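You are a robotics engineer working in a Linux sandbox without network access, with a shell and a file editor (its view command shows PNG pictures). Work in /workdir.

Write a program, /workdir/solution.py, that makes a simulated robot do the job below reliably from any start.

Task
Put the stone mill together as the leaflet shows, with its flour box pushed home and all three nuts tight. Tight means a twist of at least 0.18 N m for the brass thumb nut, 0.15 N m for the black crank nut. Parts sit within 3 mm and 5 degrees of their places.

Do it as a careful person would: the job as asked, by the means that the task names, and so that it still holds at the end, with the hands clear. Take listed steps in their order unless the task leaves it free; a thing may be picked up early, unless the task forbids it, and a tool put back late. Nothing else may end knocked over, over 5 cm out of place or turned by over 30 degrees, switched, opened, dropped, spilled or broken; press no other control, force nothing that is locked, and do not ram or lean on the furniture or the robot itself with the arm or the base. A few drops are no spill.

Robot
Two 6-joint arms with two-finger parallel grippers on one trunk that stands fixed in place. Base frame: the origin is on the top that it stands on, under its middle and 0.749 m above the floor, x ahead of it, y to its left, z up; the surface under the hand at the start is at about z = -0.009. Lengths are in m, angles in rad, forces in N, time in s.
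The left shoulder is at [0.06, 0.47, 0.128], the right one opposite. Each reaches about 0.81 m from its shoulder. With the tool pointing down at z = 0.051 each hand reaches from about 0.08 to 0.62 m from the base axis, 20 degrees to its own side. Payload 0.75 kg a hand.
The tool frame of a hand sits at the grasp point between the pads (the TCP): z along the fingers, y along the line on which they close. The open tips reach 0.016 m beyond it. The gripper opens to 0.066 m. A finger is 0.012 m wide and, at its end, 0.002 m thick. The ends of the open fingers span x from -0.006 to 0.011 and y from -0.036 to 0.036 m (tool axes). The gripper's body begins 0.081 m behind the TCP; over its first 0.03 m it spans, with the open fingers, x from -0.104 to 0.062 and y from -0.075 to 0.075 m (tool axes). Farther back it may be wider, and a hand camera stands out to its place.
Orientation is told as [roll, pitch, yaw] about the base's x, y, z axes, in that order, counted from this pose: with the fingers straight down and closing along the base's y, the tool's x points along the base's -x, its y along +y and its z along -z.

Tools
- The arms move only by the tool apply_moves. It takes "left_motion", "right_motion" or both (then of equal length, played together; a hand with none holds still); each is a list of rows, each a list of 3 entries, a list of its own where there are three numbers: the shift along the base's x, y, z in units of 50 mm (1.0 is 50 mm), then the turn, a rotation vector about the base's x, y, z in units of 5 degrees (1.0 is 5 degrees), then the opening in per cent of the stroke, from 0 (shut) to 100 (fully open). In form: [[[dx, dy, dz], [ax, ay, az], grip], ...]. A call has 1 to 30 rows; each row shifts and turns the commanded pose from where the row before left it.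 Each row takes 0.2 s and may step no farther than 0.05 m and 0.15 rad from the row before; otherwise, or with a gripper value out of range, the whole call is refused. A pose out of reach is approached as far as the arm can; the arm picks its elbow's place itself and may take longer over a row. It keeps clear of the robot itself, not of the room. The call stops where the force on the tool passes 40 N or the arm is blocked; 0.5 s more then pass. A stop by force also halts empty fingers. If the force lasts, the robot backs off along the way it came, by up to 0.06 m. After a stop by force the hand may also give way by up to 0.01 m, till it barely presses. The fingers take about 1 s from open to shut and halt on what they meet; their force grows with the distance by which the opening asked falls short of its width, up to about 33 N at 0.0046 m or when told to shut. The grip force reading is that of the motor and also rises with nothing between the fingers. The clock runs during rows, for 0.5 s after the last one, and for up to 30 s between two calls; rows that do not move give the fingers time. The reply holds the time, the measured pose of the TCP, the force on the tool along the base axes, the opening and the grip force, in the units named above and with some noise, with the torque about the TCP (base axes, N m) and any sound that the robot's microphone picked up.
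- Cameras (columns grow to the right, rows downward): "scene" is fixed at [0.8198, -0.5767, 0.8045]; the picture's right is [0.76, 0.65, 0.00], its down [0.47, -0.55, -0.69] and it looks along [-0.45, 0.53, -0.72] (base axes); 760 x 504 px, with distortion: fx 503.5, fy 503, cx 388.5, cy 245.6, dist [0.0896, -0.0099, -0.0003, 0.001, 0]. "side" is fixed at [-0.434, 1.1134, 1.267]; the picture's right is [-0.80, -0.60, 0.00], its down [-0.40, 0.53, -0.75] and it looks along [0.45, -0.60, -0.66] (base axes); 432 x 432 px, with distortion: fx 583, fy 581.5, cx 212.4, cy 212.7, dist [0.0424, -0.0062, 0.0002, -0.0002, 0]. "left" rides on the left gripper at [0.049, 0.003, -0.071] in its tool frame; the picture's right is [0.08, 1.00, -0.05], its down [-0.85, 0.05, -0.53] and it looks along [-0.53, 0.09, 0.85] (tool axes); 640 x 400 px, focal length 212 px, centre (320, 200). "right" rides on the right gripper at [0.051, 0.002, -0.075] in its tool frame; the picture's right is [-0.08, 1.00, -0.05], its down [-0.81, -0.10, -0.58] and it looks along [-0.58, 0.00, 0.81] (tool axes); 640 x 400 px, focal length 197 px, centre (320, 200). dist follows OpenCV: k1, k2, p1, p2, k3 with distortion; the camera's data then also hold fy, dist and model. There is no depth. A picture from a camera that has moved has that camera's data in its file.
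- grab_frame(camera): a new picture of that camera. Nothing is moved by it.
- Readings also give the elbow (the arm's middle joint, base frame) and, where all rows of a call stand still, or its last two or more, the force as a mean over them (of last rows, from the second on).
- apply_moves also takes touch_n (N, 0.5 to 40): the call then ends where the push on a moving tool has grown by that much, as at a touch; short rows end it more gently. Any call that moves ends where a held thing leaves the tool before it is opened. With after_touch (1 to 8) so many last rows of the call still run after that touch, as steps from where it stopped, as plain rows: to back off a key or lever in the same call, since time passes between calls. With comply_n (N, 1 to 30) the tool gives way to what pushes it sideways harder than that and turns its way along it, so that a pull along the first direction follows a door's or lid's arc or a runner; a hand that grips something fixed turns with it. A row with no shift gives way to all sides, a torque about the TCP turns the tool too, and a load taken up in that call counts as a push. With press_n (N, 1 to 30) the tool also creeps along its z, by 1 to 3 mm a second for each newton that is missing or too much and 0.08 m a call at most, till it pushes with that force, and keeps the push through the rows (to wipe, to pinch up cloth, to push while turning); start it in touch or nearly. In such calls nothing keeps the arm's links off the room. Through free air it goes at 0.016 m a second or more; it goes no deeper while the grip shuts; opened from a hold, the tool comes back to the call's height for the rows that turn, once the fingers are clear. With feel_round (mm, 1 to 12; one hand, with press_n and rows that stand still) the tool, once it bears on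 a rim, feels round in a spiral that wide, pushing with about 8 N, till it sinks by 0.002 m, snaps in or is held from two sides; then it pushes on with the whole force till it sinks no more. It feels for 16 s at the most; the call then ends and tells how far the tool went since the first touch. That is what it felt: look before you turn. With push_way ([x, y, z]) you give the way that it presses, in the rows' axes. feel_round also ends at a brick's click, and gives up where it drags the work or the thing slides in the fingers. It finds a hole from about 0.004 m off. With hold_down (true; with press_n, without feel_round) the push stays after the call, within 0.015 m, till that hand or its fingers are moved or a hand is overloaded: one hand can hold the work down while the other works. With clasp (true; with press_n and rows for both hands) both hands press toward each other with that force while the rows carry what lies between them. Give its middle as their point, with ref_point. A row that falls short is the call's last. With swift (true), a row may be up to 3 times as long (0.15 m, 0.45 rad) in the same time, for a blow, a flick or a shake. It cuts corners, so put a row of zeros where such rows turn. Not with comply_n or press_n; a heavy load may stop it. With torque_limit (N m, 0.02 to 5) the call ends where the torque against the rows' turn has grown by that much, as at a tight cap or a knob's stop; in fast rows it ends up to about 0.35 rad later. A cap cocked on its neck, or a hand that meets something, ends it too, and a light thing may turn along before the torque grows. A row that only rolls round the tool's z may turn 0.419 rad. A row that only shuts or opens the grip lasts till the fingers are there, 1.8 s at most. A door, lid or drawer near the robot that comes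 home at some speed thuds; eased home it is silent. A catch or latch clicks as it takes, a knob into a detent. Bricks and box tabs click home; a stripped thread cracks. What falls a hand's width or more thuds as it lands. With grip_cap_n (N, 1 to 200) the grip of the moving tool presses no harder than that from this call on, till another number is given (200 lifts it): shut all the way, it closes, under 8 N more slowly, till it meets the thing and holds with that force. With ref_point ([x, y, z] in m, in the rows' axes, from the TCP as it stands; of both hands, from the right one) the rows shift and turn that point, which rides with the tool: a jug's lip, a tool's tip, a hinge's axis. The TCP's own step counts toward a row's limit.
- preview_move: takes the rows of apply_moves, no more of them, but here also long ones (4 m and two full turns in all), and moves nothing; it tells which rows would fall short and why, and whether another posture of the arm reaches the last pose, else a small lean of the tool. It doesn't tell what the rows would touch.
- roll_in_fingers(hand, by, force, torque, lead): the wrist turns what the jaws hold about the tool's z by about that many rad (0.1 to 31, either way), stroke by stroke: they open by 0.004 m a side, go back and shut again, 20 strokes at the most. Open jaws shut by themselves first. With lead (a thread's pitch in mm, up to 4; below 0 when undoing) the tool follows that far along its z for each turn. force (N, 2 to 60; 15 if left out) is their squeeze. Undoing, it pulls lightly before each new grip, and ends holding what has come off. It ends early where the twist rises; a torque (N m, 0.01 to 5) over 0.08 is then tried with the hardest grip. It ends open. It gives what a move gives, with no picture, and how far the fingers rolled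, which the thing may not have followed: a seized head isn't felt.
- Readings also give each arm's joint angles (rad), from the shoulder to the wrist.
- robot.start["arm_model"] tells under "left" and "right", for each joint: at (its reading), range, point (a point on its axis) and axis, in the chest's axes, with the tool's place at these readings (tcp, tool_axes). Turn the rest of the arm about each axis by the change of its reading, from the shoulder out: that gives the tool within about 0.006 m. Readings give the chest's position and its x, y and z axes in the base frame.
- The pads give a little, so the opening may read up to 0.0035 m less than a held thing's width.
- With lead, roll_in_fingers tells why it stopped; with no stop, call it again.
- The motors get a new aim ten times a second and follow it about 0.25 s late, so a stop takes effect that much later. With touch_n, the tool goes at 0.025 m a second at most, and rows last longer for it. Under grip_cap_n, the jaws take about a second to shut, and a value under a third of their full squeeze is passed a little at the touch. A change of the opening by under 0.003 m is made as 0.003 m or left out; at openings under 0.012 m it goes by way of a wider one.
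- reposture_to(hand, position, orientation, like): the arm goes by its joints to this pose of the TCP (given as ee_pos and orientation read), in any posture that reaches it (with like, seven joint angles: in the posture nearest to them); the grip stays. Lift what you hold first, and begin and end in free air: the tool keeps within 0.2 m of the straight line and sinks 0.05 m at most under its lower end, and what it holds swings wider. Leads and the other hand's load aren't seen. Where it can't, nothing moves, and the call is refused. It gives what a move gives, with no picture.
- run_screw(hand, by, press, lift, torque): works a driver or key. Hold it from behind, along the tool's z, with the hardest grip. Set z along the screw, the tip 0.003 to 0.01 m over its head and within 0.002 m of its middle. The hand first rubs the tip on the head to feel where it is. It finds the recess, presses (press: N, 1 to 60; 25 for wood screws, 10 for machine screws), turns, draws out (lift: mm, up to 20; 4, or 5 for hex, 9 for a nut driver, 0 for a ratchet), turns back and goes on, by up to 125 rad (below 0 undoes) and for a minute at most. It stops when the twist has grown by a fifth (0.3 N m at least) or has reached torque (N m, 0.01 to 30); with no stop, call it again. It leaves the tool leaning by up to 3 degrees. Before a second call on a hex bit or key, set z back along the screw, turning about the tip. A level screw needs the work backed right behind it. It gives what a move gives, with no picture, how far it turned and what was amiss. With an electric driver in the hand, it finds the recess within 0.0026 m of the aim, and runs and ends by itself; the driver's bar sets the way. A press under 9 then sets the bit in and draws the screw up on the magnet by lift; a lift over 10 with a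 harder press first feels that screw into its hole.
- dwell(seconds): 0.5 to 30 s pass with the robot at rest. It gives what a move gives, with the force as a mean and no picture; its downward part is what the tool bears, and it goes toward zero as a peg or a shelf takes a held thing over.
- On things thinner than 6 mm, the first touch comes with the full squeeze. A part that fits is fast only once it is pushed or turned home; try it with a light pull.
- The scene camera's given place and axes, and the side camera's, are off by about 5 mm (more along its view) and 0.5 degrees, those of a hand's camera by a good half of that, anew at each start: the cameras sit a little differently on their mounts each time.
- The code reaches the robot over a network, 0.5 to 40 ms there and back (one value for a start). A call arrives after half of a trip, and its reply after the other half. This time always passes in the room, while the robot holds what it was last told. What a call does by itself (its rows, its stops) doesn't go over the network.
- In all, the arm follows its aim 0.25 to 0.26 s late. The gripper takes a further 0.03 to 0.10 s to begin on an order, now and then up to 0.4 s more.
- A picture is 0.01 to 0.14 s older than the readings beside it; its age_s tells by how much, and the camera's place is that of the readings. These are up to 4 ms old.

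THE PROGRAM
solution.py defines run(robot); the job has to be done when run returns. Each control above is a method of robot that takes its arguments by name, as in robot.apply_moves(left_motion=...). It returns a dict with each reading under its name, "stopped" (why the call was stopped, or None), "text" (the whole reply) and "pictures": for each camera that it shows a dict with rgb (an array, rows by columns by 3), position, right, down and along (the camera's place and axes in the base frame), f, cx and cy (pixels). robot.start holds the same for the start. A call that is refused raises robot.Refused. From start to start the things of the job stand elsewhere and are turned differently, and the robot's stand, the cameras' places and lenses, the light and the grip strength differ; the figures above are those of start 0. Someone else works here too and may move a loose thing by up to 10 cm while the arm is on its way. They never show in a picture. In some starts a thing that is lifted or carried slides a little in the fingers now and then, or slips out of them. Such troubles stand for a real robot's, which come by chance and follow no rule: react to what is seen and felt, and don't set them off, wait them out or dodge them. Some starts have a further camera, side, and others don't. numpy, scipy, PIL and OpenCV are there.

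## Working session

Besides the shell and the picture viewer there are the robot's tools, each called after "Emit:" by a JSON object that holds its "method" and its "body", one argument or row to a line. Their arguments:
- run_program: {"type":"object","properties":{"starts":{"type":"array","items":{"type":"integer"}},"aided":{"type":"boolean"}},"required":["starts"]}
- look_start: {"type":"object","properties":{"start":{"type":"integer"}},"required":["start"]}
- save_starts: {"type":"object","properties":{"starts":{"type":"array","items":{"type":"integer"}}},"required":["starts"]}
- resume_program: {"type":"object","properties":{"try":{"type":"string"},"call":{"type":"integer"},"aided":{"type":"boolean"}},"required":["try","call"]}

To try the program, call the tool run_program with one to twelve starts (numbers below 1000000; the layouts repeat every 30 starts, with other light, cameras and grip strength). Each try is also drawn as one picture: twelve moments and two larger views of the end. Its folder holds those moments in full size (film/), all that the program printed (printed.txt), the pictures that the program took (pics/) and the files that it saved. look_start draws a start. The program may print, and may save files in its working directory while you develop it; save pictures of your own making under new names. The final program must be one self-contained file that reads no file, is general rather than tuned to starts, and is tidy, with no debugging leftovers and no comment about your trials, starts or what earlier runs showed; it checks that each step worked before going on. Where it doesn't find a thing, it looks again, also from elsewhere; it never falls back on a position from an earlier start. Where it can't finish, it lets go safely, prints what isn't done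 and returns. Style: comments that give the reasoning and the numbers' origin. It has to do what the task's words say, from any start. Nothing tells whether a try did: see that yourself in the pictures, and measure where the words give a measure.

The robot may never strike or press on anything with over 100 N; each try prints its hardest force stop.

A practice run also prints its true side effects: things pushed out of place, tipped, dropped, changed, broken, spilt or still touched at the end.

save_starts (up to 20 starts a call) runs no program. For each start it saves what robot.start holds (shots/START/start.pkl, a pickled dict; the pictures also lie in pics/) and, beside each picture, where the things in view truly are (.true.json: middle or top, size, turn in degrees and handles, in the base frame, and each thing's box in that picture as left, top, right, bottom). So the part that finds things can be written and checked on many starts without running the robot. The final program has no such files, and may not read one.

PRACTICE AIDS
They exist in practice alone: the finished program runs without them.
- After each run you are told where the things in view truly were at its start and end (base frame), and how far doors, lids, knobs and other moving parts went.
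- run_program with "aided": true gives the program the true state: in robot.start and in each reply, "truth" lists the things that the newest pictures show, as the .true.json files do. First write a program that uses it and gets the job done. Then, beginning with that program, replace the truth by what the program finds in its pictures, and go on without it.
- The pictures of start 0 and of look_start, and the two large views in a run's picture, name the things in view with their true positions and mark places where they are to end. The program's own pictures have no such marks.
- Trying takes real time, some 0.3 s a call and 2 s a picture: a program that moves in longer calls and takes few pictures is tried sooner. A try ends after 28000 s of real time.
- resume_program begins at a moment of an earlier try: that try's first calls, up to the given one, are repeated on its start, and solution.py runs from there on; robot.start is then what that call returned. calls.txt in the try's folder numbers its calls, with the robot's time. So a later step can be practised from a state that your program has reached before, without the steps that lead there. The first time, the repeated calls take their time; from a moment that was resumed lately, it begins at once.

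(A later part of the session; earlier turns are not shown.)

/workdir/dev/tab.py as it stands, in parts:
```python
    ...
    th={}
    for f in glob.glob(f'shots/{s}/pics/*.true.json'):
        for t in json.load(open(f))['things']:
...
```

View /workdir/view/m0.png

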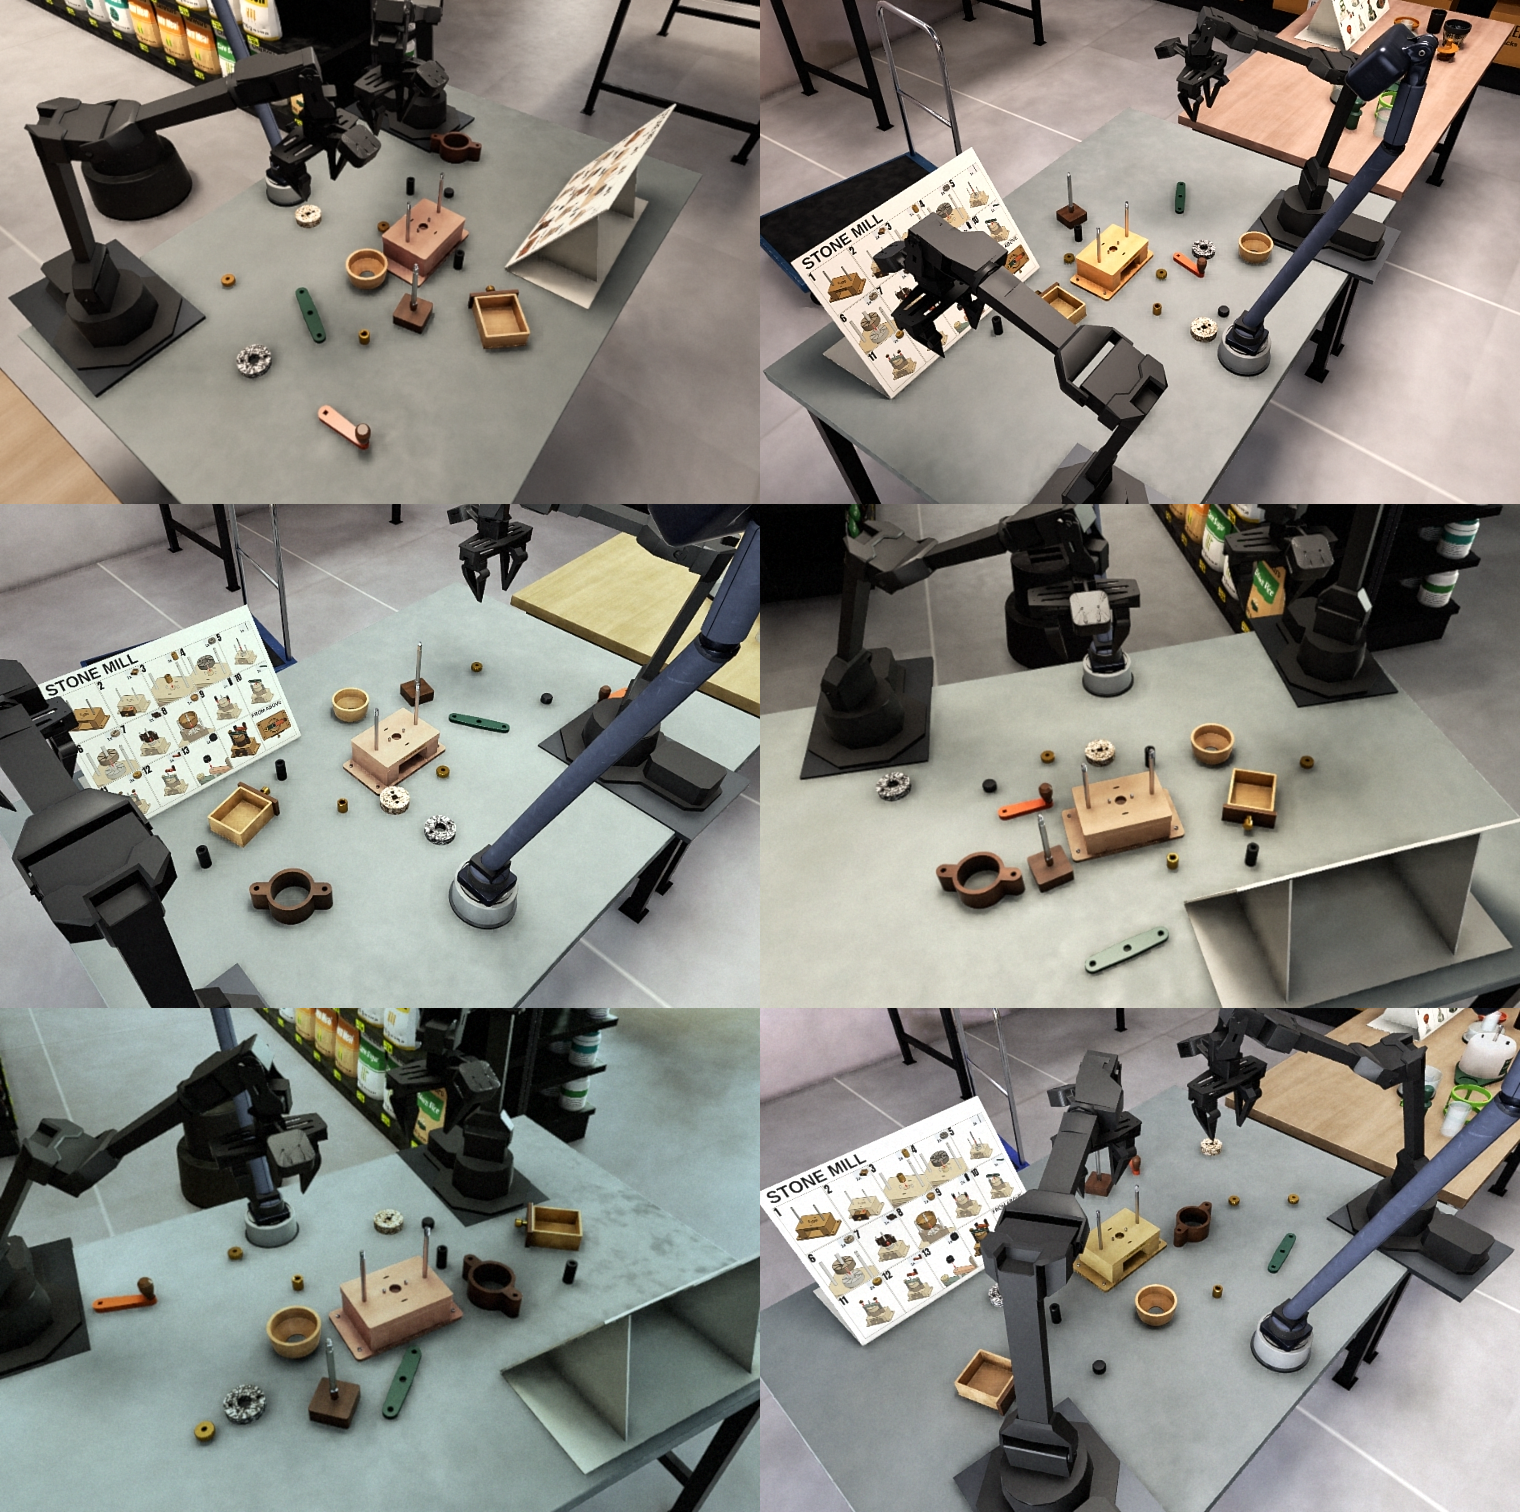

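```bash
cd /workdir; grep leaflet dev/tab.txt; python3 - <<'E'
import pickle,numpy as np,json,glob
for s in range(30):
    d=pickle.load(open(f'shots/{s}/start.pkl','rb'))
    P=d['pictures']
    print(s,d['left_ee_pos'],d['left_orientation'],d['right_ee_pos'],d['right_orientation'],P['scene']['position'],P['scene']['f'],P['scene']['rgb'].shape,P['left']['f'],P['right']['f'],P['side']['position'] if 'side' in P else None)
import cv2
im=np.full((900,1500,3),255,np.uint8)
names=[]
for s in range(30):
    th={}
    for f in glob.glob(f'shots/{s}/pics/*.true.json'):
        for t in json.load(open(f))['things']:
            th[(t['name'],tuple(t['centre']))]=t
    for (n,c),t in th.items():
        if n not in names: names.append(n)
        i=names.index(n)
        col=tuple(int(x) for x in cv2.cvtColor(np.uint8([[[i*12,255,200]]]),cv2.COLOR_HSV2BGR)[0,0])
        cv2.putText(im,n.split()[-1][:3],(int(750-c[1]*1000)-10,int(800-c[0]*1000)),0,0.4,col,1)
        if t['tilt']!=0: print('tilt',s,t)
for y in(.47,-.47): 
    for r in (10,200,400,600,700): cv2.circle(im,(int(750-y*1000),740),r,(0,0,0),1)
cv2.circle(im,(750,800),45,(0,0,0),1)
cv2.imwrite('view/lay.png',im)
E
```

```text
    leaflet [0.609, 0.192, 0.123] [0.402, 0.184, 0.254] -90.0 0 [-0.004, 0.25] {}
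    leaflet [0.641, 0.246, 0.129] [0.426, 0.195, 0.269] -86.0 0 [-0.006, 0.263] {}
    leaflet [0.632, 0.384, 0.132] [0.438, 0.201, 0.276] -83.0 0 [-0.006, 0.271] {}
    leaflet [0.595, 0.431, 0.122] [0.414, 0.19, 0.261] -92.0 0 [-0.009, 0.253] {}
    leaflet [0.596, 0.305, 0.13] [0.44, 0.202, 0.278] -88.0 0 [-0.009, 0.269] {}
    leaflet [0.595, 0.28, 0.119] [0.398, 0.183, 0.252] -76.0 0 [-0.007, 0.245] {}
    leaflet [0.626, 0.291, 0.123] [0.414, 0.19, 0.261] -85.0 0 [-0.008, 0.254] {}
    leaflet [0.597, 0.43, 0.138] [0.453, 0.208, 0.286] -88.0 0 [-0.005, 0.281] {}
    leaflet [0.595, 0.239, 0.116] [0.388, 0.178, 0.245] -90.0 0 [-0.007, 0.238] {}
    leaflet [0.661, 0.078, 0.121] [0.402, 0.184, 0.254] -138.0 0 [-0.006, 0.248] {}
    leaflet [0.694, 0.335, 0.137] [0.432, 0.198, 0.273] -97.0 0 [0.0, 0.273] {}
    leaflet [0.687, 0.293, 0.126] [0.416, 0.191, 0.263] -97.0 0 [-0.005, 0.258] {}
    leaflet [0.621, 0.281, 0.121] [0.409, 0.188, 0.258] -96.0 0 [-0.008, 0.251] {}
    leaflet [0.56, 0.402, 0.122] [0.405, 0.186, 0.256] -78.0 0 [-0.006, 0.25] {}
    leaflet [0.644, 0.14, 0.117] [0.393, 0.18, 0.248] -83.0 0 [-0.007, 0.241] {}
0 [0.2832, 0.063, 0.2831] [0.014, 0.007, 0.0] [0.3178, -0.1585, 0.2839] [-0.009, 0.007, 0.002] [ 0.8198 -0.5767  0.8045] 503.5 (504, 760, 3) 211.9 196.8 [-0.434   1.1134  1.267 ]
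1 [0.3003, 0.4698, 0.3256] [0.002, 0.009, -0.005] [0.2939, -0.2985, 0.3462] [-0.005, 0.008, 0.0] [-0.2863  0.8808  1.0954] 667.5 (504, 760, 3) 217.9 196.2 [-0.56   -1.0483  1.3588]
2 [0.3968, 0.4708, 0.281] [0.002, 0.009, 0.0] [0.3459, -0.3619, 0.2847] [-0.004, 0.009, 0.0] [-0.2889  0.4956  0.8534] 599.5 (504, 760, 3) 177.2 183.4 [-0.4891 -0.8744  1.0669]
3 [0.2825, 0.2142, 0.3285] [0.007, 0.007, 0.0] [0.2841, -0.06, 0.2802] [-0.012, 0.007, 0.002] [ 1.0522 -0.1208  0.8206] 622.1 (504, 760, 3) 204.6 212.5 [-0.1551 -0.907   1.0453]
4 [0.2856, 0.2108, 0.3281] [0.007, 0.005, 0.0] [0.2868, -0.0463, 0.2965] [0.0, 0.0, 0.0] [ 0.9996 -0.2123  0.8129] 619.7 (504, 760, 3) 183.6 188.2 [-0.0162  0.8692  0.8127]
5 [0.3141, 0.1647, 0.2812] [0.011, 0.009, 0.0] [0.2755, -0.0921, 0.3036] [-0.01, 0.007, 0.002] [-0.305   0.588   0.8556] 558.1 (504, 760, 3) 185.0 215.5 [ 0.8335 -0.5141  0.8554]
6 [0.2821, 0.2155, 0.2865] [0.009, 0.007, -0.002] [0.2783, -0.0817, 0.2855] [-0.012, 0.007, 0.0] [ 1.0537 -0.3285  1.2693] 701.5 (504, 760, 3) 188.7 193.4 [0.1031 0.6996 0.9989]
7 [0.2855, 0.0494, 0.276] [0.012, 0.007, -0.003] [0.3062, -0.1782, 0.2771] [-0.009, 0.007, 0.0] [1.2157 0.0988 1.0971] 674.1 (504, 760, 3) 189.2 217.2 [-0.5905 -0.9472  1.3669]
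8 [0.2905, 0.0311, 0.2654] [0.035, 0.019, -0.002] [0.336, -0.2949, 0.2797] [-0.007, 0.01, -0.002] [-0.44    0.8029  1.1146] 701.5 (504, 760, 3) 193.2 183.8 [ 0.85   -0.7694  1.1144]
9 [0.274, 0.0959, 0.2837] [0.014, 0.009, -0.002] [0.3184, -0.1559, 0.2848] [-0.01, 0.007, -0.002] [0.9446 0.9895 0.9941] 701.5 (504, 760, 3) 199.6 213.7 [-0.2888  0.5474  0.9164]
10 [0.2695, 0.2307, 0.3146] [0.011, 0.007, -0.002] [0.2865, -0.0478, 0.2753] [-0.012, 0.007, 0.002] [0.9821 0.5842 0.6809] 667.6 (504, 760, 3) 204.8 181.3 [0.0565 0.8543 0.7332]
11 [0.2666, 0.1159, 0.2893] [0.012, 0.004, 0.002] [0.2639, -0.1212, 0.2895] [-0.009, 0.003, 0.0] [ 1.2686 -0.0576  1.0381] 694.6 (504, 760, 3) 173.9 194.7 [-0.5422  1.1509  1.289 ]
12 [0.336, 0.3351, 0.2869] [0.007, 0.008, 0.0] [0.3004, -0.4698, 0.3257] [0.003, 0.007, 0.003] [ 0.8722 -0.2499  1.0403] 538.7 (504, 760, 3) 184.5 208.4 [-0.7617  1.9311  1.0199]
13 [0.2777, 0.0853, 0.2868] [0.012, 0.007, -0.001] [0.3151, -0.1625, 0.2877] [-0.01, 0.009, -0.002] [ 0.9226 -0.1593  0.929 ] 513.4 (504, 760, 3) 197.8 180.3 [ 0.0587 -0.3577  1.0174]
14 [0.325, 0.1423, 0.2851] [0.01, 0.009, -0.002] [0.2728, -0.0988, 0.2855] [-0.009, 0.005, 0.002] [0.9606 0.0804 0.9753] 578.5 (504, 760, 3) 174.7 173.5 [-0.3252  1.2103  1.5097]
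15 [0.2751, 0.0931, 0.2837] [0.014, 0.007, 0.0] [0.258, -0.1333, 0.3095] [-0.01, 0.007, 0.002] [0.9499 0.2067 0.8548] 579.1 (504, 760, 3) 213.3 186.1 [-0.4155  0.6598  1.086 ]
16 [0.3193, 0.1554, 0.279] [0.009, 0.006, 0.001] [0.274, -0.0955, 0.2785] [-0.012, 0.007, 0.0] [ 0.6845 -0.3665  0.9758] 553.0 (504, 760, 3) 202.4 192.4 [-0.1163 -0.6568  1.2451]
17 [0.3161, 0.1614, 0.2824] [0.007, 0.007, 0.0] [0.2694, -0.1075, 0.307] [-0.01, 0.005, 0.0] [-0.5343  0.0845  0.7437] 593.2 (504, 760, 3) 193.5 184.9 [0.6628 1.1046 0.9383]
18 [0.2865, 0.2087, 0.2836] [0.009, 0.009, 0.0] [0.3965, -0.4697, 0.279] [-0.002, 0.009, 0.005] [-0.0824 -0.4887  1.0322] 557.6 (504, 760, 3) 195.4 182.9 [ 0.6595 -0.5179  1.0322]
19 [0.3965, 0.4709, 0.2837] [-0.002, 0.011, 0.0] [0.3248, -0.2636, 0.2893] [-0.005, 0.01, 0.002] [-0.2695  0.6251  0.9729] 551.2 (504, 760, 3) 192.6 203.3 [-0.725  -0.7544  1.5771]
20 [0.253, 0.3642, 0.3242] [0.003, 0.003, 0.0] [0.3007, -0.4703, 0.3254] [0.002, 0.009, -0.003] [0.9174 0.2382 1.0688] 542.5 (504, 760, 3) 204.4 182.2 [ 0.2876 -0.5434  1.0687]
21 [0.3024, 0.1852, 0.2866] [0.01, 0.008, 0.0] [0.2745, -0.0953, 0.311] [-0.01, 0.005, 0.0] [-0.1006  0.6987  1.3236] 658.7 (504, 760, 3) 188.2 190.2 [ 0.7652 -0.3506  1.0391]
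22 [0.2732, 0.0996, 0.2859] [0.012, 0.005, 0.0] [0.3192, -0.1546, 0.2852] [-0.012, 0.009, 0.0] [ 0.889  -0.4784  0.8634] 479.4 (504, 760, 3) 197.7 183.6 [0.1041 0.8562 0.6992]
23 [0.3259, 0.1408, 0.2817] [0.01, 0.007, 0.002] [0.2769, -0.086, 0.2811] [-0.009, 0.005, -0.002] [ 1.0751 -0.4398  1.1339] 680.9 (504, 760, 3) 189.4 198.1 [-0.6719  1.1377  1.3982]
24 [0.2875, 0.0429, 0.2791] [0.012, 0.007, -0.002] [0.3511, -0.3207, 0.2806] [-0.005, 0.009, 0.002] [ 0.7378 -0.7382  0.6685] 527.1 (504, 760, 3) 176.2 178.5 [-0.1092 -0.6181  0.9167]
25 [0.2754, 0.0932, 0.2851] [0.011, 0.005, 0.002] [0.2931, -0.1994, 0.2857] [-0.009, 0.007, 0.0] [-0.2954 -0.5185  0.7285] 616.2 (504, 760, 3) 174.8 177.3 [-0.5945  0.8352  0.9138]
26 [0.2713, 0.104, 0.2882] [0.01, 0.005, 0.0] [0.2678, -0.1122, 0.2875] [-0.012, 0.007, 0.0] [1.1554 0.0966 0.7431] 547.9 (504, 760, 3) 181.7 202.8 [-0.8291  1.2506  1.1188]
27 [0.3146, 0.1642, 0.2888] [0.011, 0.007, 0.0] [0.2773, -0.0849, 0.2886] [-0.01, 0.007, 0.0] [0.4889 0.8544 0.7593] 513.4 (504, 760, 3) 202.4 202.8 [-0.3125  1.1223  1.4233]
28 [0.3146, 0.1637, 0.275] [0.009, 0.009, 0.0] [0.3215, -0.1489, 0.2753] [-0.011, 0.005, 0.0] [0.0474 0.9282 0.6953] 610.8 (504, 760, 3) 176.9 174.5 [ 0.3442 -0.7233  0.695 ]
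29 [0.2715, 0.2273, 0.3326] [0.007, 0.009, -0.003] [0.2879, -0.0421, 0.2849] [-0.012, 0.005, 0.0] [0.82   0.5203 0.9546] 549.0 (504, 760, 3) 178.5 188.8 [-0.1927 -0.4227  0.9521]
```

View /workdir/view/lay.png

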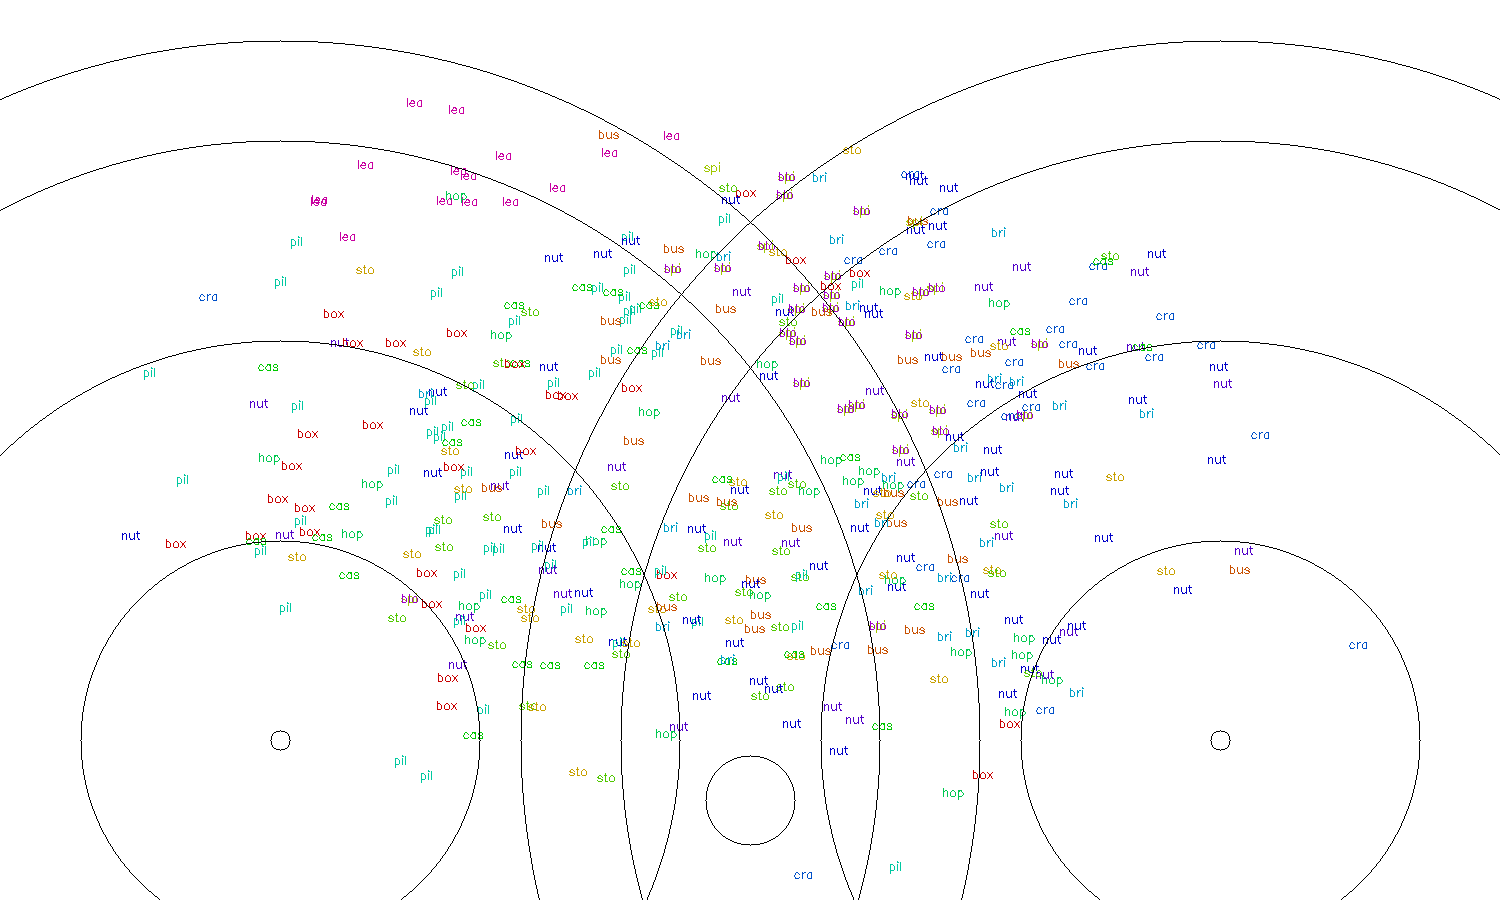

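```bash
cd /workdir; python3 - <<'E'
import pickle,numpy as np,json,glob
for s in range(0,30,3):
    d=pickle.load(open(f'shots/{s}/start.pkl','rb'))
    m=d['arm_model']
    print(s,d['chest position'],m['left']['point'][1],m['right']['point'][1])
E
cat > solution.py <<'E'
import numpy as np, pickle
from scipy.spatial.transform import Rotation as Rot
R0=np.diag([-1.,1,-1])
def pose(r,h):
    return np.array(r[h+'_ee_pos']), Rot.from_euler('xyz',r[h+'_orientation']).as_matrix()@R0
def E(r,p,y): return Rot.from_euler('xyz',[r,p,y],degrees=True).as_matrix()@R0
def run(robot):
    cmd={h:pose(robot.start,h) for h in('left','right')}
    def go(h,p,R,g=100):
        p=np.array(p,float);p0,Ra=cmd[h]
        rv=Rot.from_matrix(R@Ra.T).as_rotvec()
        n=int(max(np.linalg.norm(p-p0)/0.04,np.linalg.norm(rv)/0.13))+1
        rows=[[list((p-p0)/n/0.05),list(np.degrees(rv)/n/5),g]]*n
        r=robot.apply_moves(**{h+'_motion':rows})
        cmd[h]=(p,R)
        q,Q=pose(r,h)
        print('GO',p,'err',np.round((q-p)*1000,1),np.round(Rot.from_matrix(Q@R.T).as_rotvec(degrees=True),2),list(r['pictures']),r['stopped'])
        return r
    r=go('left',[0.36,0.30,0.25],E(0,-40,0))
    print(r['text']); print(r.keys())
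    for y in(0.32,0.24,0.16,0.08):
        for x,z in ((0.53,0.24),(0.47,0.15)):
            r=go('left',[x,y,z],E(0,-35,0))
    g=robot.grab_frame(camera='left'); print(g['text'],g.keys())
E
```

```text
0 [0.0, -0.0001, 0.1279] [0.06, 0.47, 0.0] [0.06, -0.47, 0.0]
3 [0.0001, -0.0001, 0.128] [0.06, 0.47, 0.0] [0.06, -0.47, 0.0]
6 [0.0, -0.0001, 0.1281] [0.06, 0.47, 0.0] [0.06, -0.47, 0.0]
9 [-0.0001, -0.0, 0.1277] [0.06, 0.47, 0.0] [0.06, -0.47, 0.0]
12 [0.0001, 0.0001, 0.128] [0.06, 0.47, 0.0] [0.06, -0.47, 0.0]
15 [0.0, 0.0, 0.1279] [0.06, 0.47, 0.0] [0.06, -0.47, 0.0]
18 [-0.0, -0.0001, 0.1281] [0.06, 0.47, 0.0] [0.06, -0.47, 0.0]
21 [0.0001, -0.0002, 0.1281] [0.06, 0.47, 0.0] [0.06, -0.47, 0.0]
24 [-0.0001, -0.0, 0.1281] [0.06, 0.47, 0.0] [0.06, -0.47, 0.0]
27 [0.0001, -0.0001, 0.128] [0.06, 0.47, 0.0] [0.06, -0.47, 0.0]
```

Emit:
{"method": "run_program", "body": {
  "starts": [2],
  "aided": true
}}

```text
start 2: the program ran to its end; ended at 12 s after 10 calls; force stops 0; side effects: none; picture: runs/003_start2/film.png
truly, at the start (base frame, m): flour box middle [0.402, 0.196, 0.015], turned 17.0 degrees; brass bush middle [0.299, 0.053, 0.008], turned -144.0 degrees; grey bed stone middle [0.141, -0.046, 0.004], turned 80.0 degrees; steel spindle middle [0.453, -0.29, 0.072], turned -166.0 degrees; beige runner stone middle [0.246, -0.031, 0.005], turned 67.0 degrees; stone casing middle [0.198, 0.24, 0.017], turned -132.0 degrees; wooden hopper middle [0.506, -0.138, 0.017], turned -69.0 degrees; black pillar middle [0.444, 0.09, 0.017], turned 168.0 degrees; black pillar middle [0.36, 0.308, 0.017], turned 130.0 degrees; green bridge middle [0.293, -0.322, 0.001], turned 30.0 degrees; orange crank middle [0.152, -0.608, 0.021],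 turned 78.0 degrees; brass thumb nut middle [0.43, -0.468, 0.003], turned 170.0 degrees; brass thumb nut middle [0.239, -0.155, 0.003], turned 10.0 degrees; black crank nut middle [0.246, -0.493, 0.005], turned 174.0 degrees; spindle block middle [0.453, -0.29, 0.009], turned -104.0 degrees; leaflet middle [0.609, 0.192, 0.123], turned -90.0 degrees
truly, at the end (base frame, m): flour box middle [0.402, 0.196, 0.015], turned 17.0 degrees; brass bush middle [0.299, 0.053, 0.008], turned -144.0 degrees; grey bed stone middle [0.141, -0.046, 0.004], turned 80.0 degrees; steel spindle middle [0.453, -0.29, 0.072], turned -166.0 degrees; beige runner stone middle [0.246, -0.031, 0.005], turned 67.0 degrees; stone casing middle [0.198, 0.24, 0.017], turned -132.0 degrees; wooden hopper middle [0.506, -0.138, 0.017], turned -69.0 degrees; black pillar middle [0.444, 0.09, 0.017], turned 168.0 degrees; black pillar middle [0.36, 0.308, 0.017], turned 130.0 degrees; green bridge middle [0.293, -0.322, 0.001], turned 30.0 degrees; orange crank middle [0.152, -0.608, 0.021], turned 78.0 degrees; brass thumb nut middle [0.43, -0.468, 0.003], turned 170.0 degrees; brass thumb nut middle [0.239, -0.155, 0.003], turned 10.0 degrees; black crank nut middle [0.246, -0.493, 0.005], turned 174.0 degrees; leaflet middle [0.609, 0.192, 0.123], turned -90.0 degrees; spindle block middle [0.453, -0.29, 0.009], turned -104.0 degrees
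GO [0.36 0.3  0.25] err [ 0.6  0.  -3.6] [0.98 0.92 0.4 ] [] None
t: 1.8
left_ee_pos: [0.3606, 0.3, 0.2464]
left_orientation: [0.022, -0.682, -0.007]
left_wrist_force: [8.1, -8.3, 4.9]
left_ft_torque: [0.21, 0.27, 0.21]
left_grip_width: 0.0661
left_finger_force: 0.0
left_joint angles: [0.782, -0.37, 0.0, 2.033, -0.559, 1.04, 0.962]
left_elbow: [0.0231, 0.5069, 0.429]
right_ee_pos: [0.3459, -0.3619, 0.2847]
right_orientation: [-0.004, 0.009, 0.0]
right_wrist_force: [0.1, -0.2, 1.2]
right_ft_torque: [-0.18, 0.29, -0.05]
right_grip_width: 0.0661
right_finger_force: 0.2
right_joint angles: [0.361, -0.157, 0.0, 1.557, 0.0, 1.751, 0.36]
right_elbow: [0.0709, -0.4661, 0.4341]
left joints allow a turn about the tool's z of: [4.014, -2.094]
chest position: [-0.0001, 0.0001, 0.1279]
chest axes: [[1.0, 0.0, 0.0], [0.0, 1.0, 0.0], [0.0, 0.0, 1.0]]
dict_keys(['stopped', 'text', 't', 'left_ee_pos', 'left_orientation', 'left_wrist_force', 'left_ft_torque', 'left_grip_width', 'left_finger_force', 'left_joint angles', 'left_elbow', 'right_ee_pos', 'right_orientation', 'right_wrist_force', 'right_ft_torque', 'right_grip_width', 'right_finger_force', 'right_joint angles', 'right_elbow', "left joints allow a turn about the tool's z of", 'chest position', 'chest axes', 'truth', 'pictures'])
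GO [0.53 0.32 0.24] err [-4.9  0.2 -1. ] [ 0.23 -0.47 -0.24] [] None
GO [0.47 0.32 0.15] err [-0.2  0.1 -8.9] [1.09 0.96 0.23] [] None
GO [0.53 0.24 0.24] err [-3.7  1.9 -2.2] [ 0.47 -0.41  0.16] [] None
GO [0.47 0.24 0.15] err [  0.2  -0.1 -11.7] [1.47 1.01 0.2 ] [] None
GO [0.53 0.16 0.24] err [-1.8  1.9 -3.4] [ 0.56 -0.41  0.17] [] None
GO [0.47 0.16 0.15] err [  0.2   0.2 -16.9] [1.99 1.01 0.33] [] None
GO [0.53 0.08 0.24] err [-2.   1.5 -3.6] [ 0.75 -0.41  0.01] [] None
GO [0.47 0.08 0.15] err [ -1.2   0.1 -21.2] [2.42 0.94 0.28] [] None
taken dict_keys(['stopped', 'text', 'taken', 'truth', 'pictures'])
```

```bash
cd /workdir; ls runs/003_start2 runs/003_start2/*; cat runs/003_start2/calls.txt | cut -c1-300; cat > dev/head0.py <<'E'
import numpy as np, pickle, time
from scipy.spatial.transform import Rotation as Rot
R0=np.diag([-1.,1,-1])
def pose(r,h):
    return np.array(r[h+'_ee_pos']), Rot.from_euler('xyz',r[h+'_orientation']).as_matrix()@R0
def E(r,p,y): return Rot.from_euler('xyz',[r,p,y],degrees=True).as_matrix()@R0
class B:
    def __init__(s,robot):
        s.robot=robot; s.cmd={h:pose(robot.start,h) for h in('left','right')}; s.r=robot.start; s.g={'left':100,'right':100}; s.log=[]
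    def go(s,h,p,R,g=None,still=0,**kw):
        if g is not None: s.g[h]=g
        g=s.g[h]
        p=np.array(p,float);p0,Ra=s.cmd[h]
        rv=Rot.from_matrix(R@Ra.T).as_rotvec()
        n=int(max(np.linalg.norm(p-p0)/0.04,np.linalg.norm(rv)/0.13))+1
        rows=[[list((p-p0)/n/0.05),list(np.degrees(rv)/n/5),g]]*n+[[[0,0,0],[0,0,0],g]]*still
        r=s.r=s.robot.apply_moves(**{h+'_motion':rows},**kw)
        s.cmd[h]=(p,R)
        q,Q=pose(r,h)
        print('GO',np.round(p,4),'err',np.round((q-p)*1000,1),np.round(Rot.from_matrix(Q@R.T).as_rotvec(degrees=True),2),r['stopped'],r[h+'_wrist_force'],r[h+'_joint angles'])
        return r
    def pic(s,c):
        g=s.robot.grab_frame(camera=c)
        s.log.append((c,g['pictures'][c],{k:v for k,v in s.r.items() if k!='pictures'},g.get('truth')))
        return g['pictures'][c]
    def save(s):
        pickle.dump(s.log,open('log.pkl','wb'))
E
cat dev/head0.py > solution.py; cat >> solution.py <<'E'
def run(robot):
    b=B(robot)
    b.go('left',[0.36,0.30,0.25],E(0,-40,0))
    for x,z in ((0.56,0.245),(0.52,0.175),(0.48,0.115)):
        for y in(0.32,0.24,0.16,0.08):
            b.go('left',[x,y,z],E(0,-35,0)); b.pic('left')
    b.save()
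E
```

```text
runs/003_start2/calls.txt
runs/003_start2/film.png
runs/003_start2/printed.txt
runs/003_start2/solution.py

runs/003_start2:
calls.txt
film
film.png
pics
printed.txt
solution.py

runs/003_start2/film:
00_0s.png
01_0s.png
02_6s.png
03_6s.png
04_6s.png
05_6s.png
06_12s.png
07_12s.png
08_12s.png
09_12s.png
10_12s.png
11_12s.png

runs/003_start2/pics:
000_left.json
000_left.png
000_right.json
000_right.png
000_scene.json
000_scene.png
000_side.json
000_side.png
012_left.json
012_left.png
1 1.8 s apply_moves
2 3.3 s apply_moves
3 4.4 s apply_moves
4 5.8 s apply_moves
5 6.9 s apply_moves
6 8.2 s apply_moves
7 9.3 s apply_moves
8 10.7 s apply_moves
9 11.8 s apply_moves
10 11.8 s grab_frame
```

Emit:
{"method": "run_program", "body": {
  "starts": [2],
  "aided": true
}}

```text
start 2: the program ran to its end; ended at 17 s after 25 calls; force stops 0; side effects: none; picture: runs/004_start2/film.png
truly, at the start (base frame, m): flour box middle [0.402, 0.196, 0.015], turned 17.0 degrees; brass bush middle [0.299, 0.053, 0.008], turned -144.0 degrees; grey bed stone middle [0.141, -0.046, 0.004], turned 80.0 degrees; steel spindle middle [0.453, -0.29, 0.072], turned -166.0 degrees; beige runner stone middle [0.246, -0.031, 0.005], turned 67.0 degrees; stone casing middle [0.198, 0.24, 0.017], turned -132.0 degrees; wooden hopper middle [0.506, -0.138, 0.017], turned -69.0 degrees; black pillar middle [0.444, 0.09, 0.017], turned 168.0 degrees; black pillar middle [0.36, 0.308, 0.017], turned 130.0 degrees; green bridge middle [0.293, -0.322, 0.001], turned 30.0 degrees; orange crank middle [0.152, -0.608, 0.021], turned 78.0 degrees; brass thumb nut middle [0.43, -0.468, 0.003], turned 170.0 degrees; brass thumb nut middle [0.239, -0.155, 0.003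], turned 10.0 degrees; black crank nut middle [0.246, -0.493, 0.005], turned 174.0 degrees; spindle block middle [0.453, -0.29, 0.009], turned -104.0 degrees; leaflet middle [0.609, 0.192, 0.123], turned -90.0 degrees
truly, at the end (base frame, m): flour box middle [0.402, 0.196, 0.015], turned 17.0 degrees; brass bush middle [0.299, 0.053, 0.008], turned -144.0 degrees; grey bed stone middle [0.141, -0.046, 0.004], turned 80.0 degrees; steel spindle middle [0.453, -0.29, 0.072], turned -166.0 degrees; beige runner stone middle [0.246, -0.031, 0.005], turned 67.0 degrees; stone casing middle [0.198, 0.24, 0.017], turned -132.0 degrees; wooden hopper middle [0.506, -0.138, 0.017], turned -69.0 degrees; black pillar middle [0.444, 0.09, 0.017], turned 168.0 degrees; black pillar middle [0.36, 0.308, 0.017], turned 130.0 degrees; green bridge middle [0.293, -0.322, 0.001], turned 30.0 degrees; orange crank middle [0.152, -0.608, 0.021], turned 78.0 degrees; brass thumb nut middle [0.43, -0.468, 0.003], turned 170.0 degrees; brass thumb nut middle [0.239, -0.155, 0.003], turned 10.0 degrees; black crank nut middle [0.246, -0.493, 0.005], turned 174.0 degrees; leaflet middle [0.609, 0.192, 0.123], turned -90.0 degrees; spindle block middle [0.453, -0.29, 0.009], turned -104.0 degrees
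GO [0.36 0.3  0.25] err [ 0.8 -0.1 -3.5] [0.84 0.52 0.41] None [7.9, -8.2, 4.9] [0.784, -0.372, 0.0, 2.037, -0.564, 1.035, 0.969]
GO [0.56  0.32  0.245] err [-4.1 -0.1 -1.2] [ 0.33 -0.41  0.  ] None [-13.3, 5.3, -6.6] [0.379, 0.169, 0.0, 1.424, -0.267, 0.984, 0.461]
GO [0.56  0.24  0.245] err [-2.5  0.8 -2.6] [ 0.42 -0.3   0.01] None [-14.9, 9.4, -7.9] [0.543, 0.304, 0.0, 1.237, -0.349, 1.086, 0.621]
GO [0.56  0.16  0.245] err [-1.9  1.2 -2.9] [ 0.61 -0.18 -0.09] None [-15.1, 13.8, -8.4] [0.681, 0.499, 0.0, 0.93, -0.4, 1.243, 0.714]
GO [0.56  0.08  0.245] err [ 0.3 14.4 -0.2] [ 0.   -0.58  0.  ] None [-1.8, 3.8, 1.0] [0.773, 0.859, 0.0, 0.271, -0.417, 1.543, 0.684]
GO [0.52  0.32  0.175] err [ -0.7  12.9 -12.6] [ 0.86  1.31 -0.05] None [14.2, -6.6, 0.9] [0.38, 0.103, 0.0, 1.778, -0.33, 0.737, 0.56]
GO [0.52  0.24  0.175] err [-4.1 17.6 -1.6] [ 0.19 -0.18 -0.1 ] None [-11.6, 7.5, -3.2] [0.559, 0.178, 0.0, 1.649, -0.429, 0.826, 0.77]
GO [0.52  0.16  0.175] err [-4.3 18.5 -2.1] [ 0.33 -0.07 -0.17] None [-11.0, 11.1, -3.7] [0.709, 0.332, 0.0, 1.428, -0.48, 0.951, 0.899]
GO [0.52  0.08  0.175] err [-3.5 17.1 -3.1] [ 0.47 -0.07 -0.24] None [-12.7, 15.3, -4.6] [0.831, 0.546, 0.0, 1.086, -0.494, 1.122, 0.951]
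GO [0.48  0.32  0.115] err [-1.9 13.  -8.9] [0.9  1.02 0.04] None [12.2, -6.9, -2.5] [0.428, 0.063, 0.0, 2.04, -0.487, 0.548, 0.778]
GO [0.48  0.24  0.115] err [-4.7 18.4 -0.3] [ 0.14 -0.29 -0.13] None [-9.3, 8.2, -2.3] [0.616, 0.141, 0.0, 1.909, -0.583, 0.653, 1.002]
GO [0.48  0.16  0.115] err [-4.2 19.9 -0.8] [ 0.33 -0.18 -0.17] None [-9.6, 10.4, -1.4] [0.77, 0.293, 0.0, 1.693, -0.606, 0.787, 1.119]
GO [0.48  0.08  0.115] err [-3.7 18.2 -2.9] [ 0.65 -0.41 -0.34] None [-9.5, 14.1, -1.5] [0.892, 0.487, 0.0, 1.388, -0.595, 0.944, 1.159]
```

```bash
cd /workdir; cat > dev/mont.py <<'E'
import sys
from PIL import Image,ImageDraw
def mont(files,out,cols=3,scale=1,rot=False,crop=None):
    ims=[Image.open(f).convert('RGB') if isinstance(f,str) else Image.fromarray(f) for f in files]
    if crop: ims=[i.crop(crop) for i in ims]
    if rot: ims=[i.rotate(180) for i in ims]
    ims=[i.resize((int(i.width*scale),int(i.height*scale)),Image.LANCZOS) for i in ims]
    w=max(i.width for i in ims);h=max(i.height for i in ims)
    W=Image.new('RGB',(w*cols,h*((len(ims)+cols-1)//cols)))
    d=ImageDraw.Draw(W)
    for k,i in enumerate(ims):
        W.paste(i,((k%cols)*w,(k//cols)*h))
        d.text(((k%cols)*w+3,(k//cols)*h+3),files[k].split('/')[-1] if isinstance(files[k],str) else str(k),fill=(0,255,255))
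    W.save(out)
if __name__=='__main__':
    import argparse
    a=argparse.ArgumentParser();a.add_argument('files',nargs='+');a.add_argument('-o',default='/workdir/view/a.png');a.add_argument('-c',type=int,default=3);a.add_argument('-s',type=float,default=1);a.add_argument('-r',action='store_true');a.add_argument('-k',type=int,nargs=4)
    a=a.parse_args();mont(a.files,a.o,a.c,a.s,a.r,a.k)
E
python3 dev/mont.py -r $(ls runs/004_start2/pics/*left.png | tail -12)
```

```text
(no output)
```

View /workdir/view/a.png

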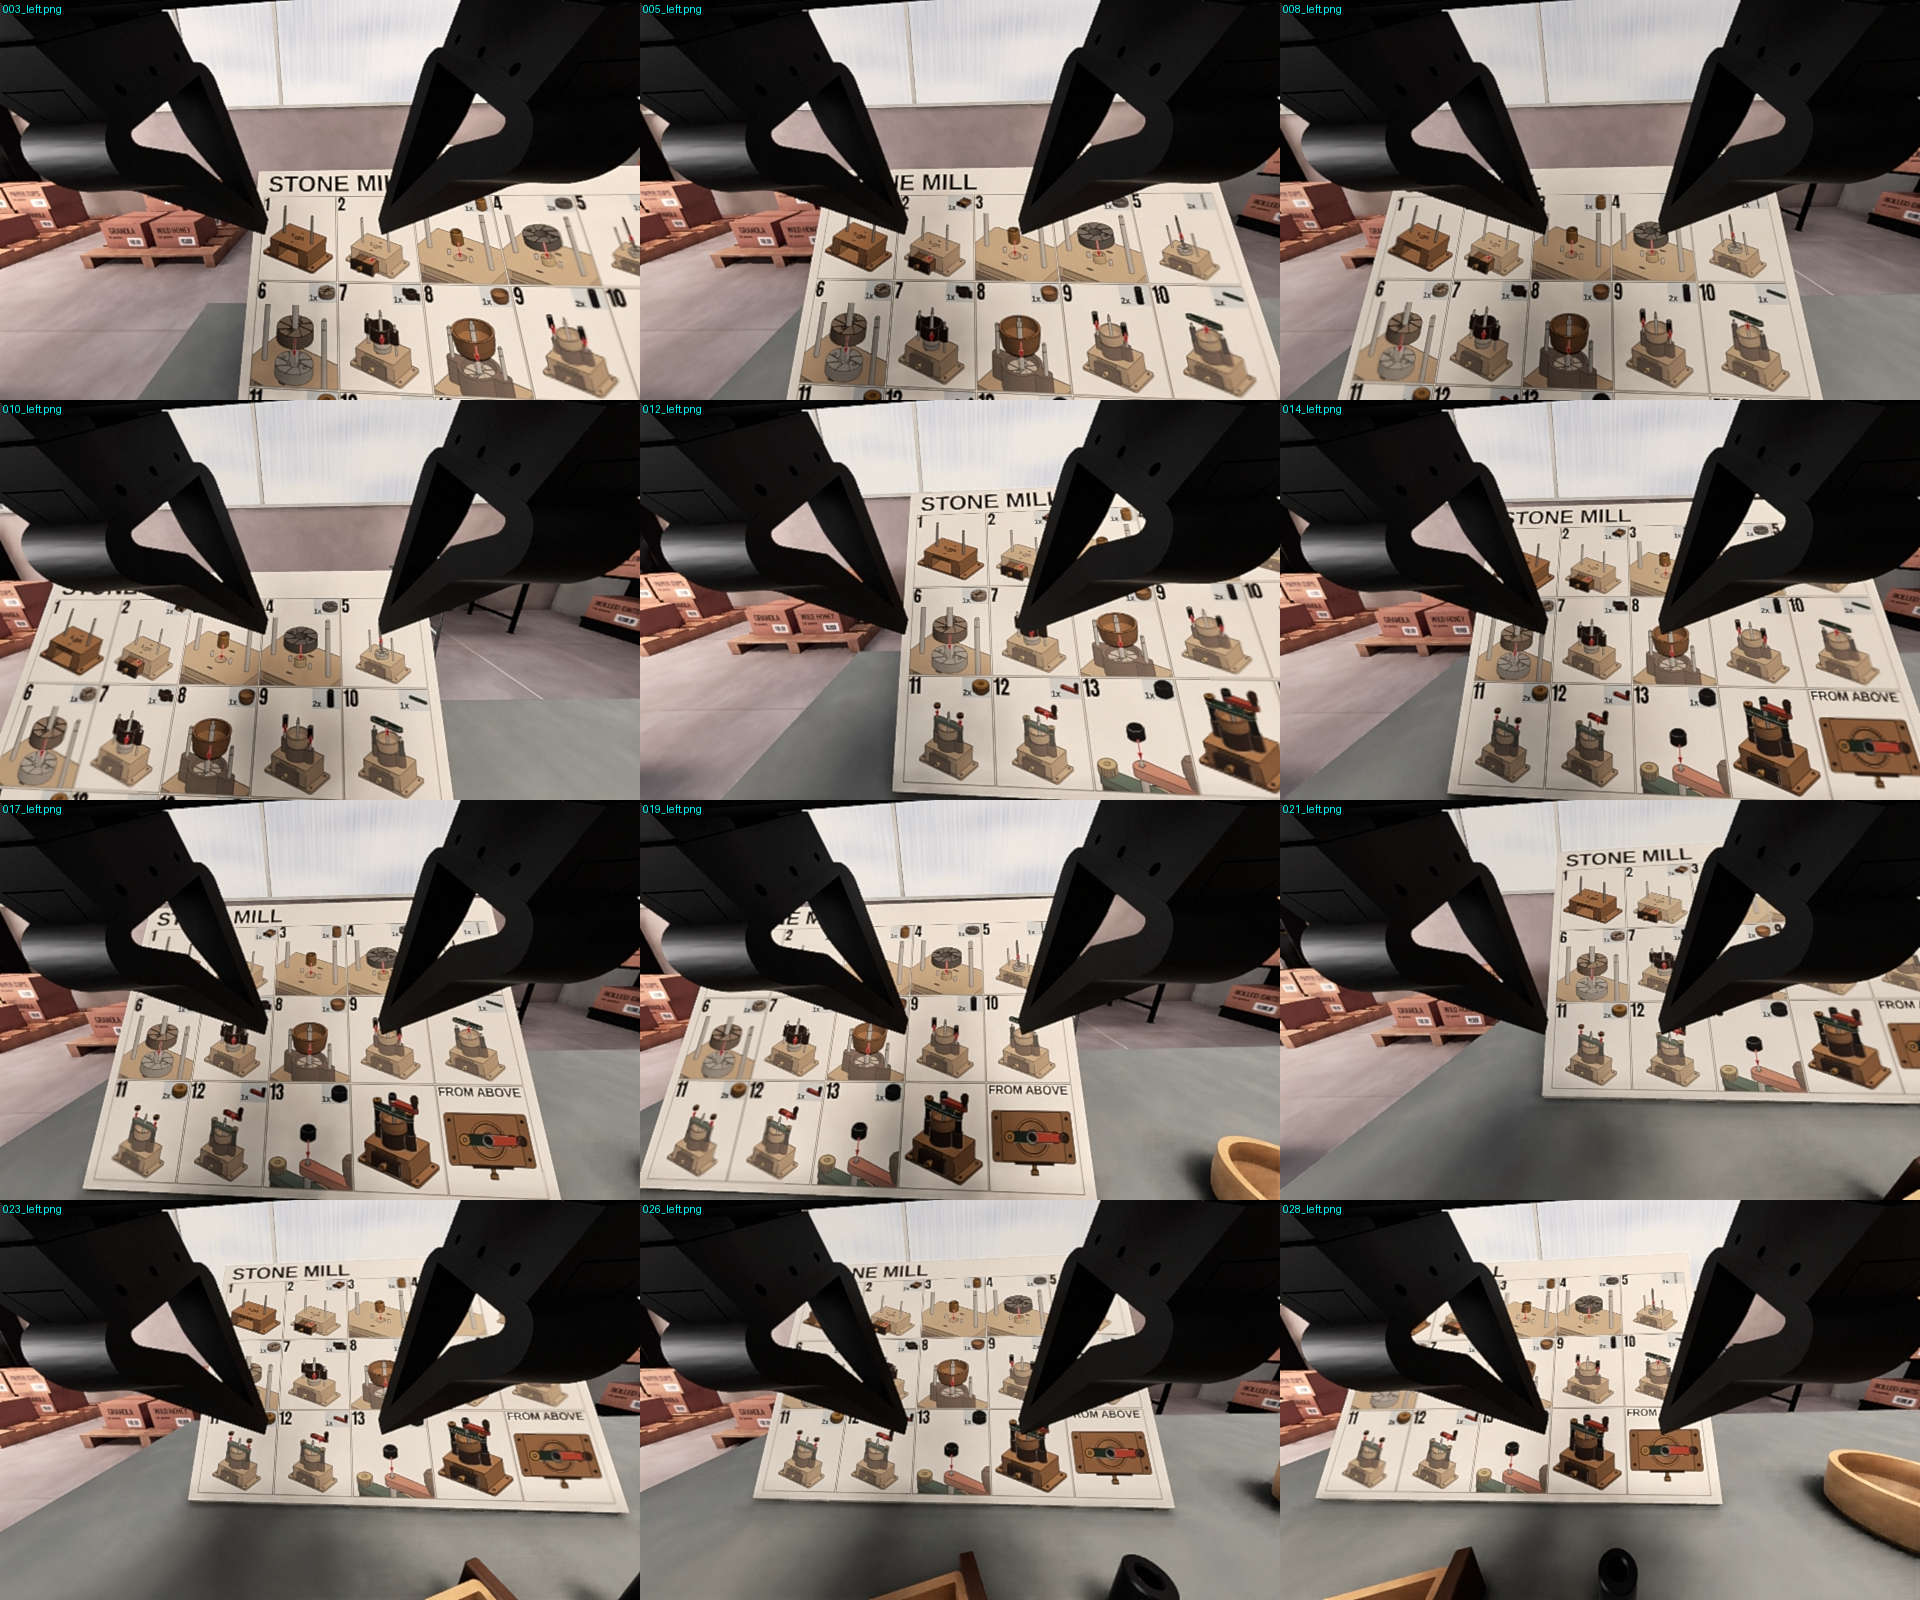

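```bash
cd /workdir; python3 - <<'E'
from PIL import Image
a=Image.open('runs/004_start2/pics/005_left.png').rotate(180).crop((160,190,640,400)).resize((1680,735),Image.LANCZOS)
b=Image.open('runs/004_start2/pics/014_left.png').rotate(180).crop((160,275,640,400)).resize((1680,437),Image.LANCZOS)
W=Image.new('RGB',(1680,735+437));W.paste(a,(0,0));W.paste(b,(0,735));W.save('view/a.png')
E
```

```text
(no output)
```

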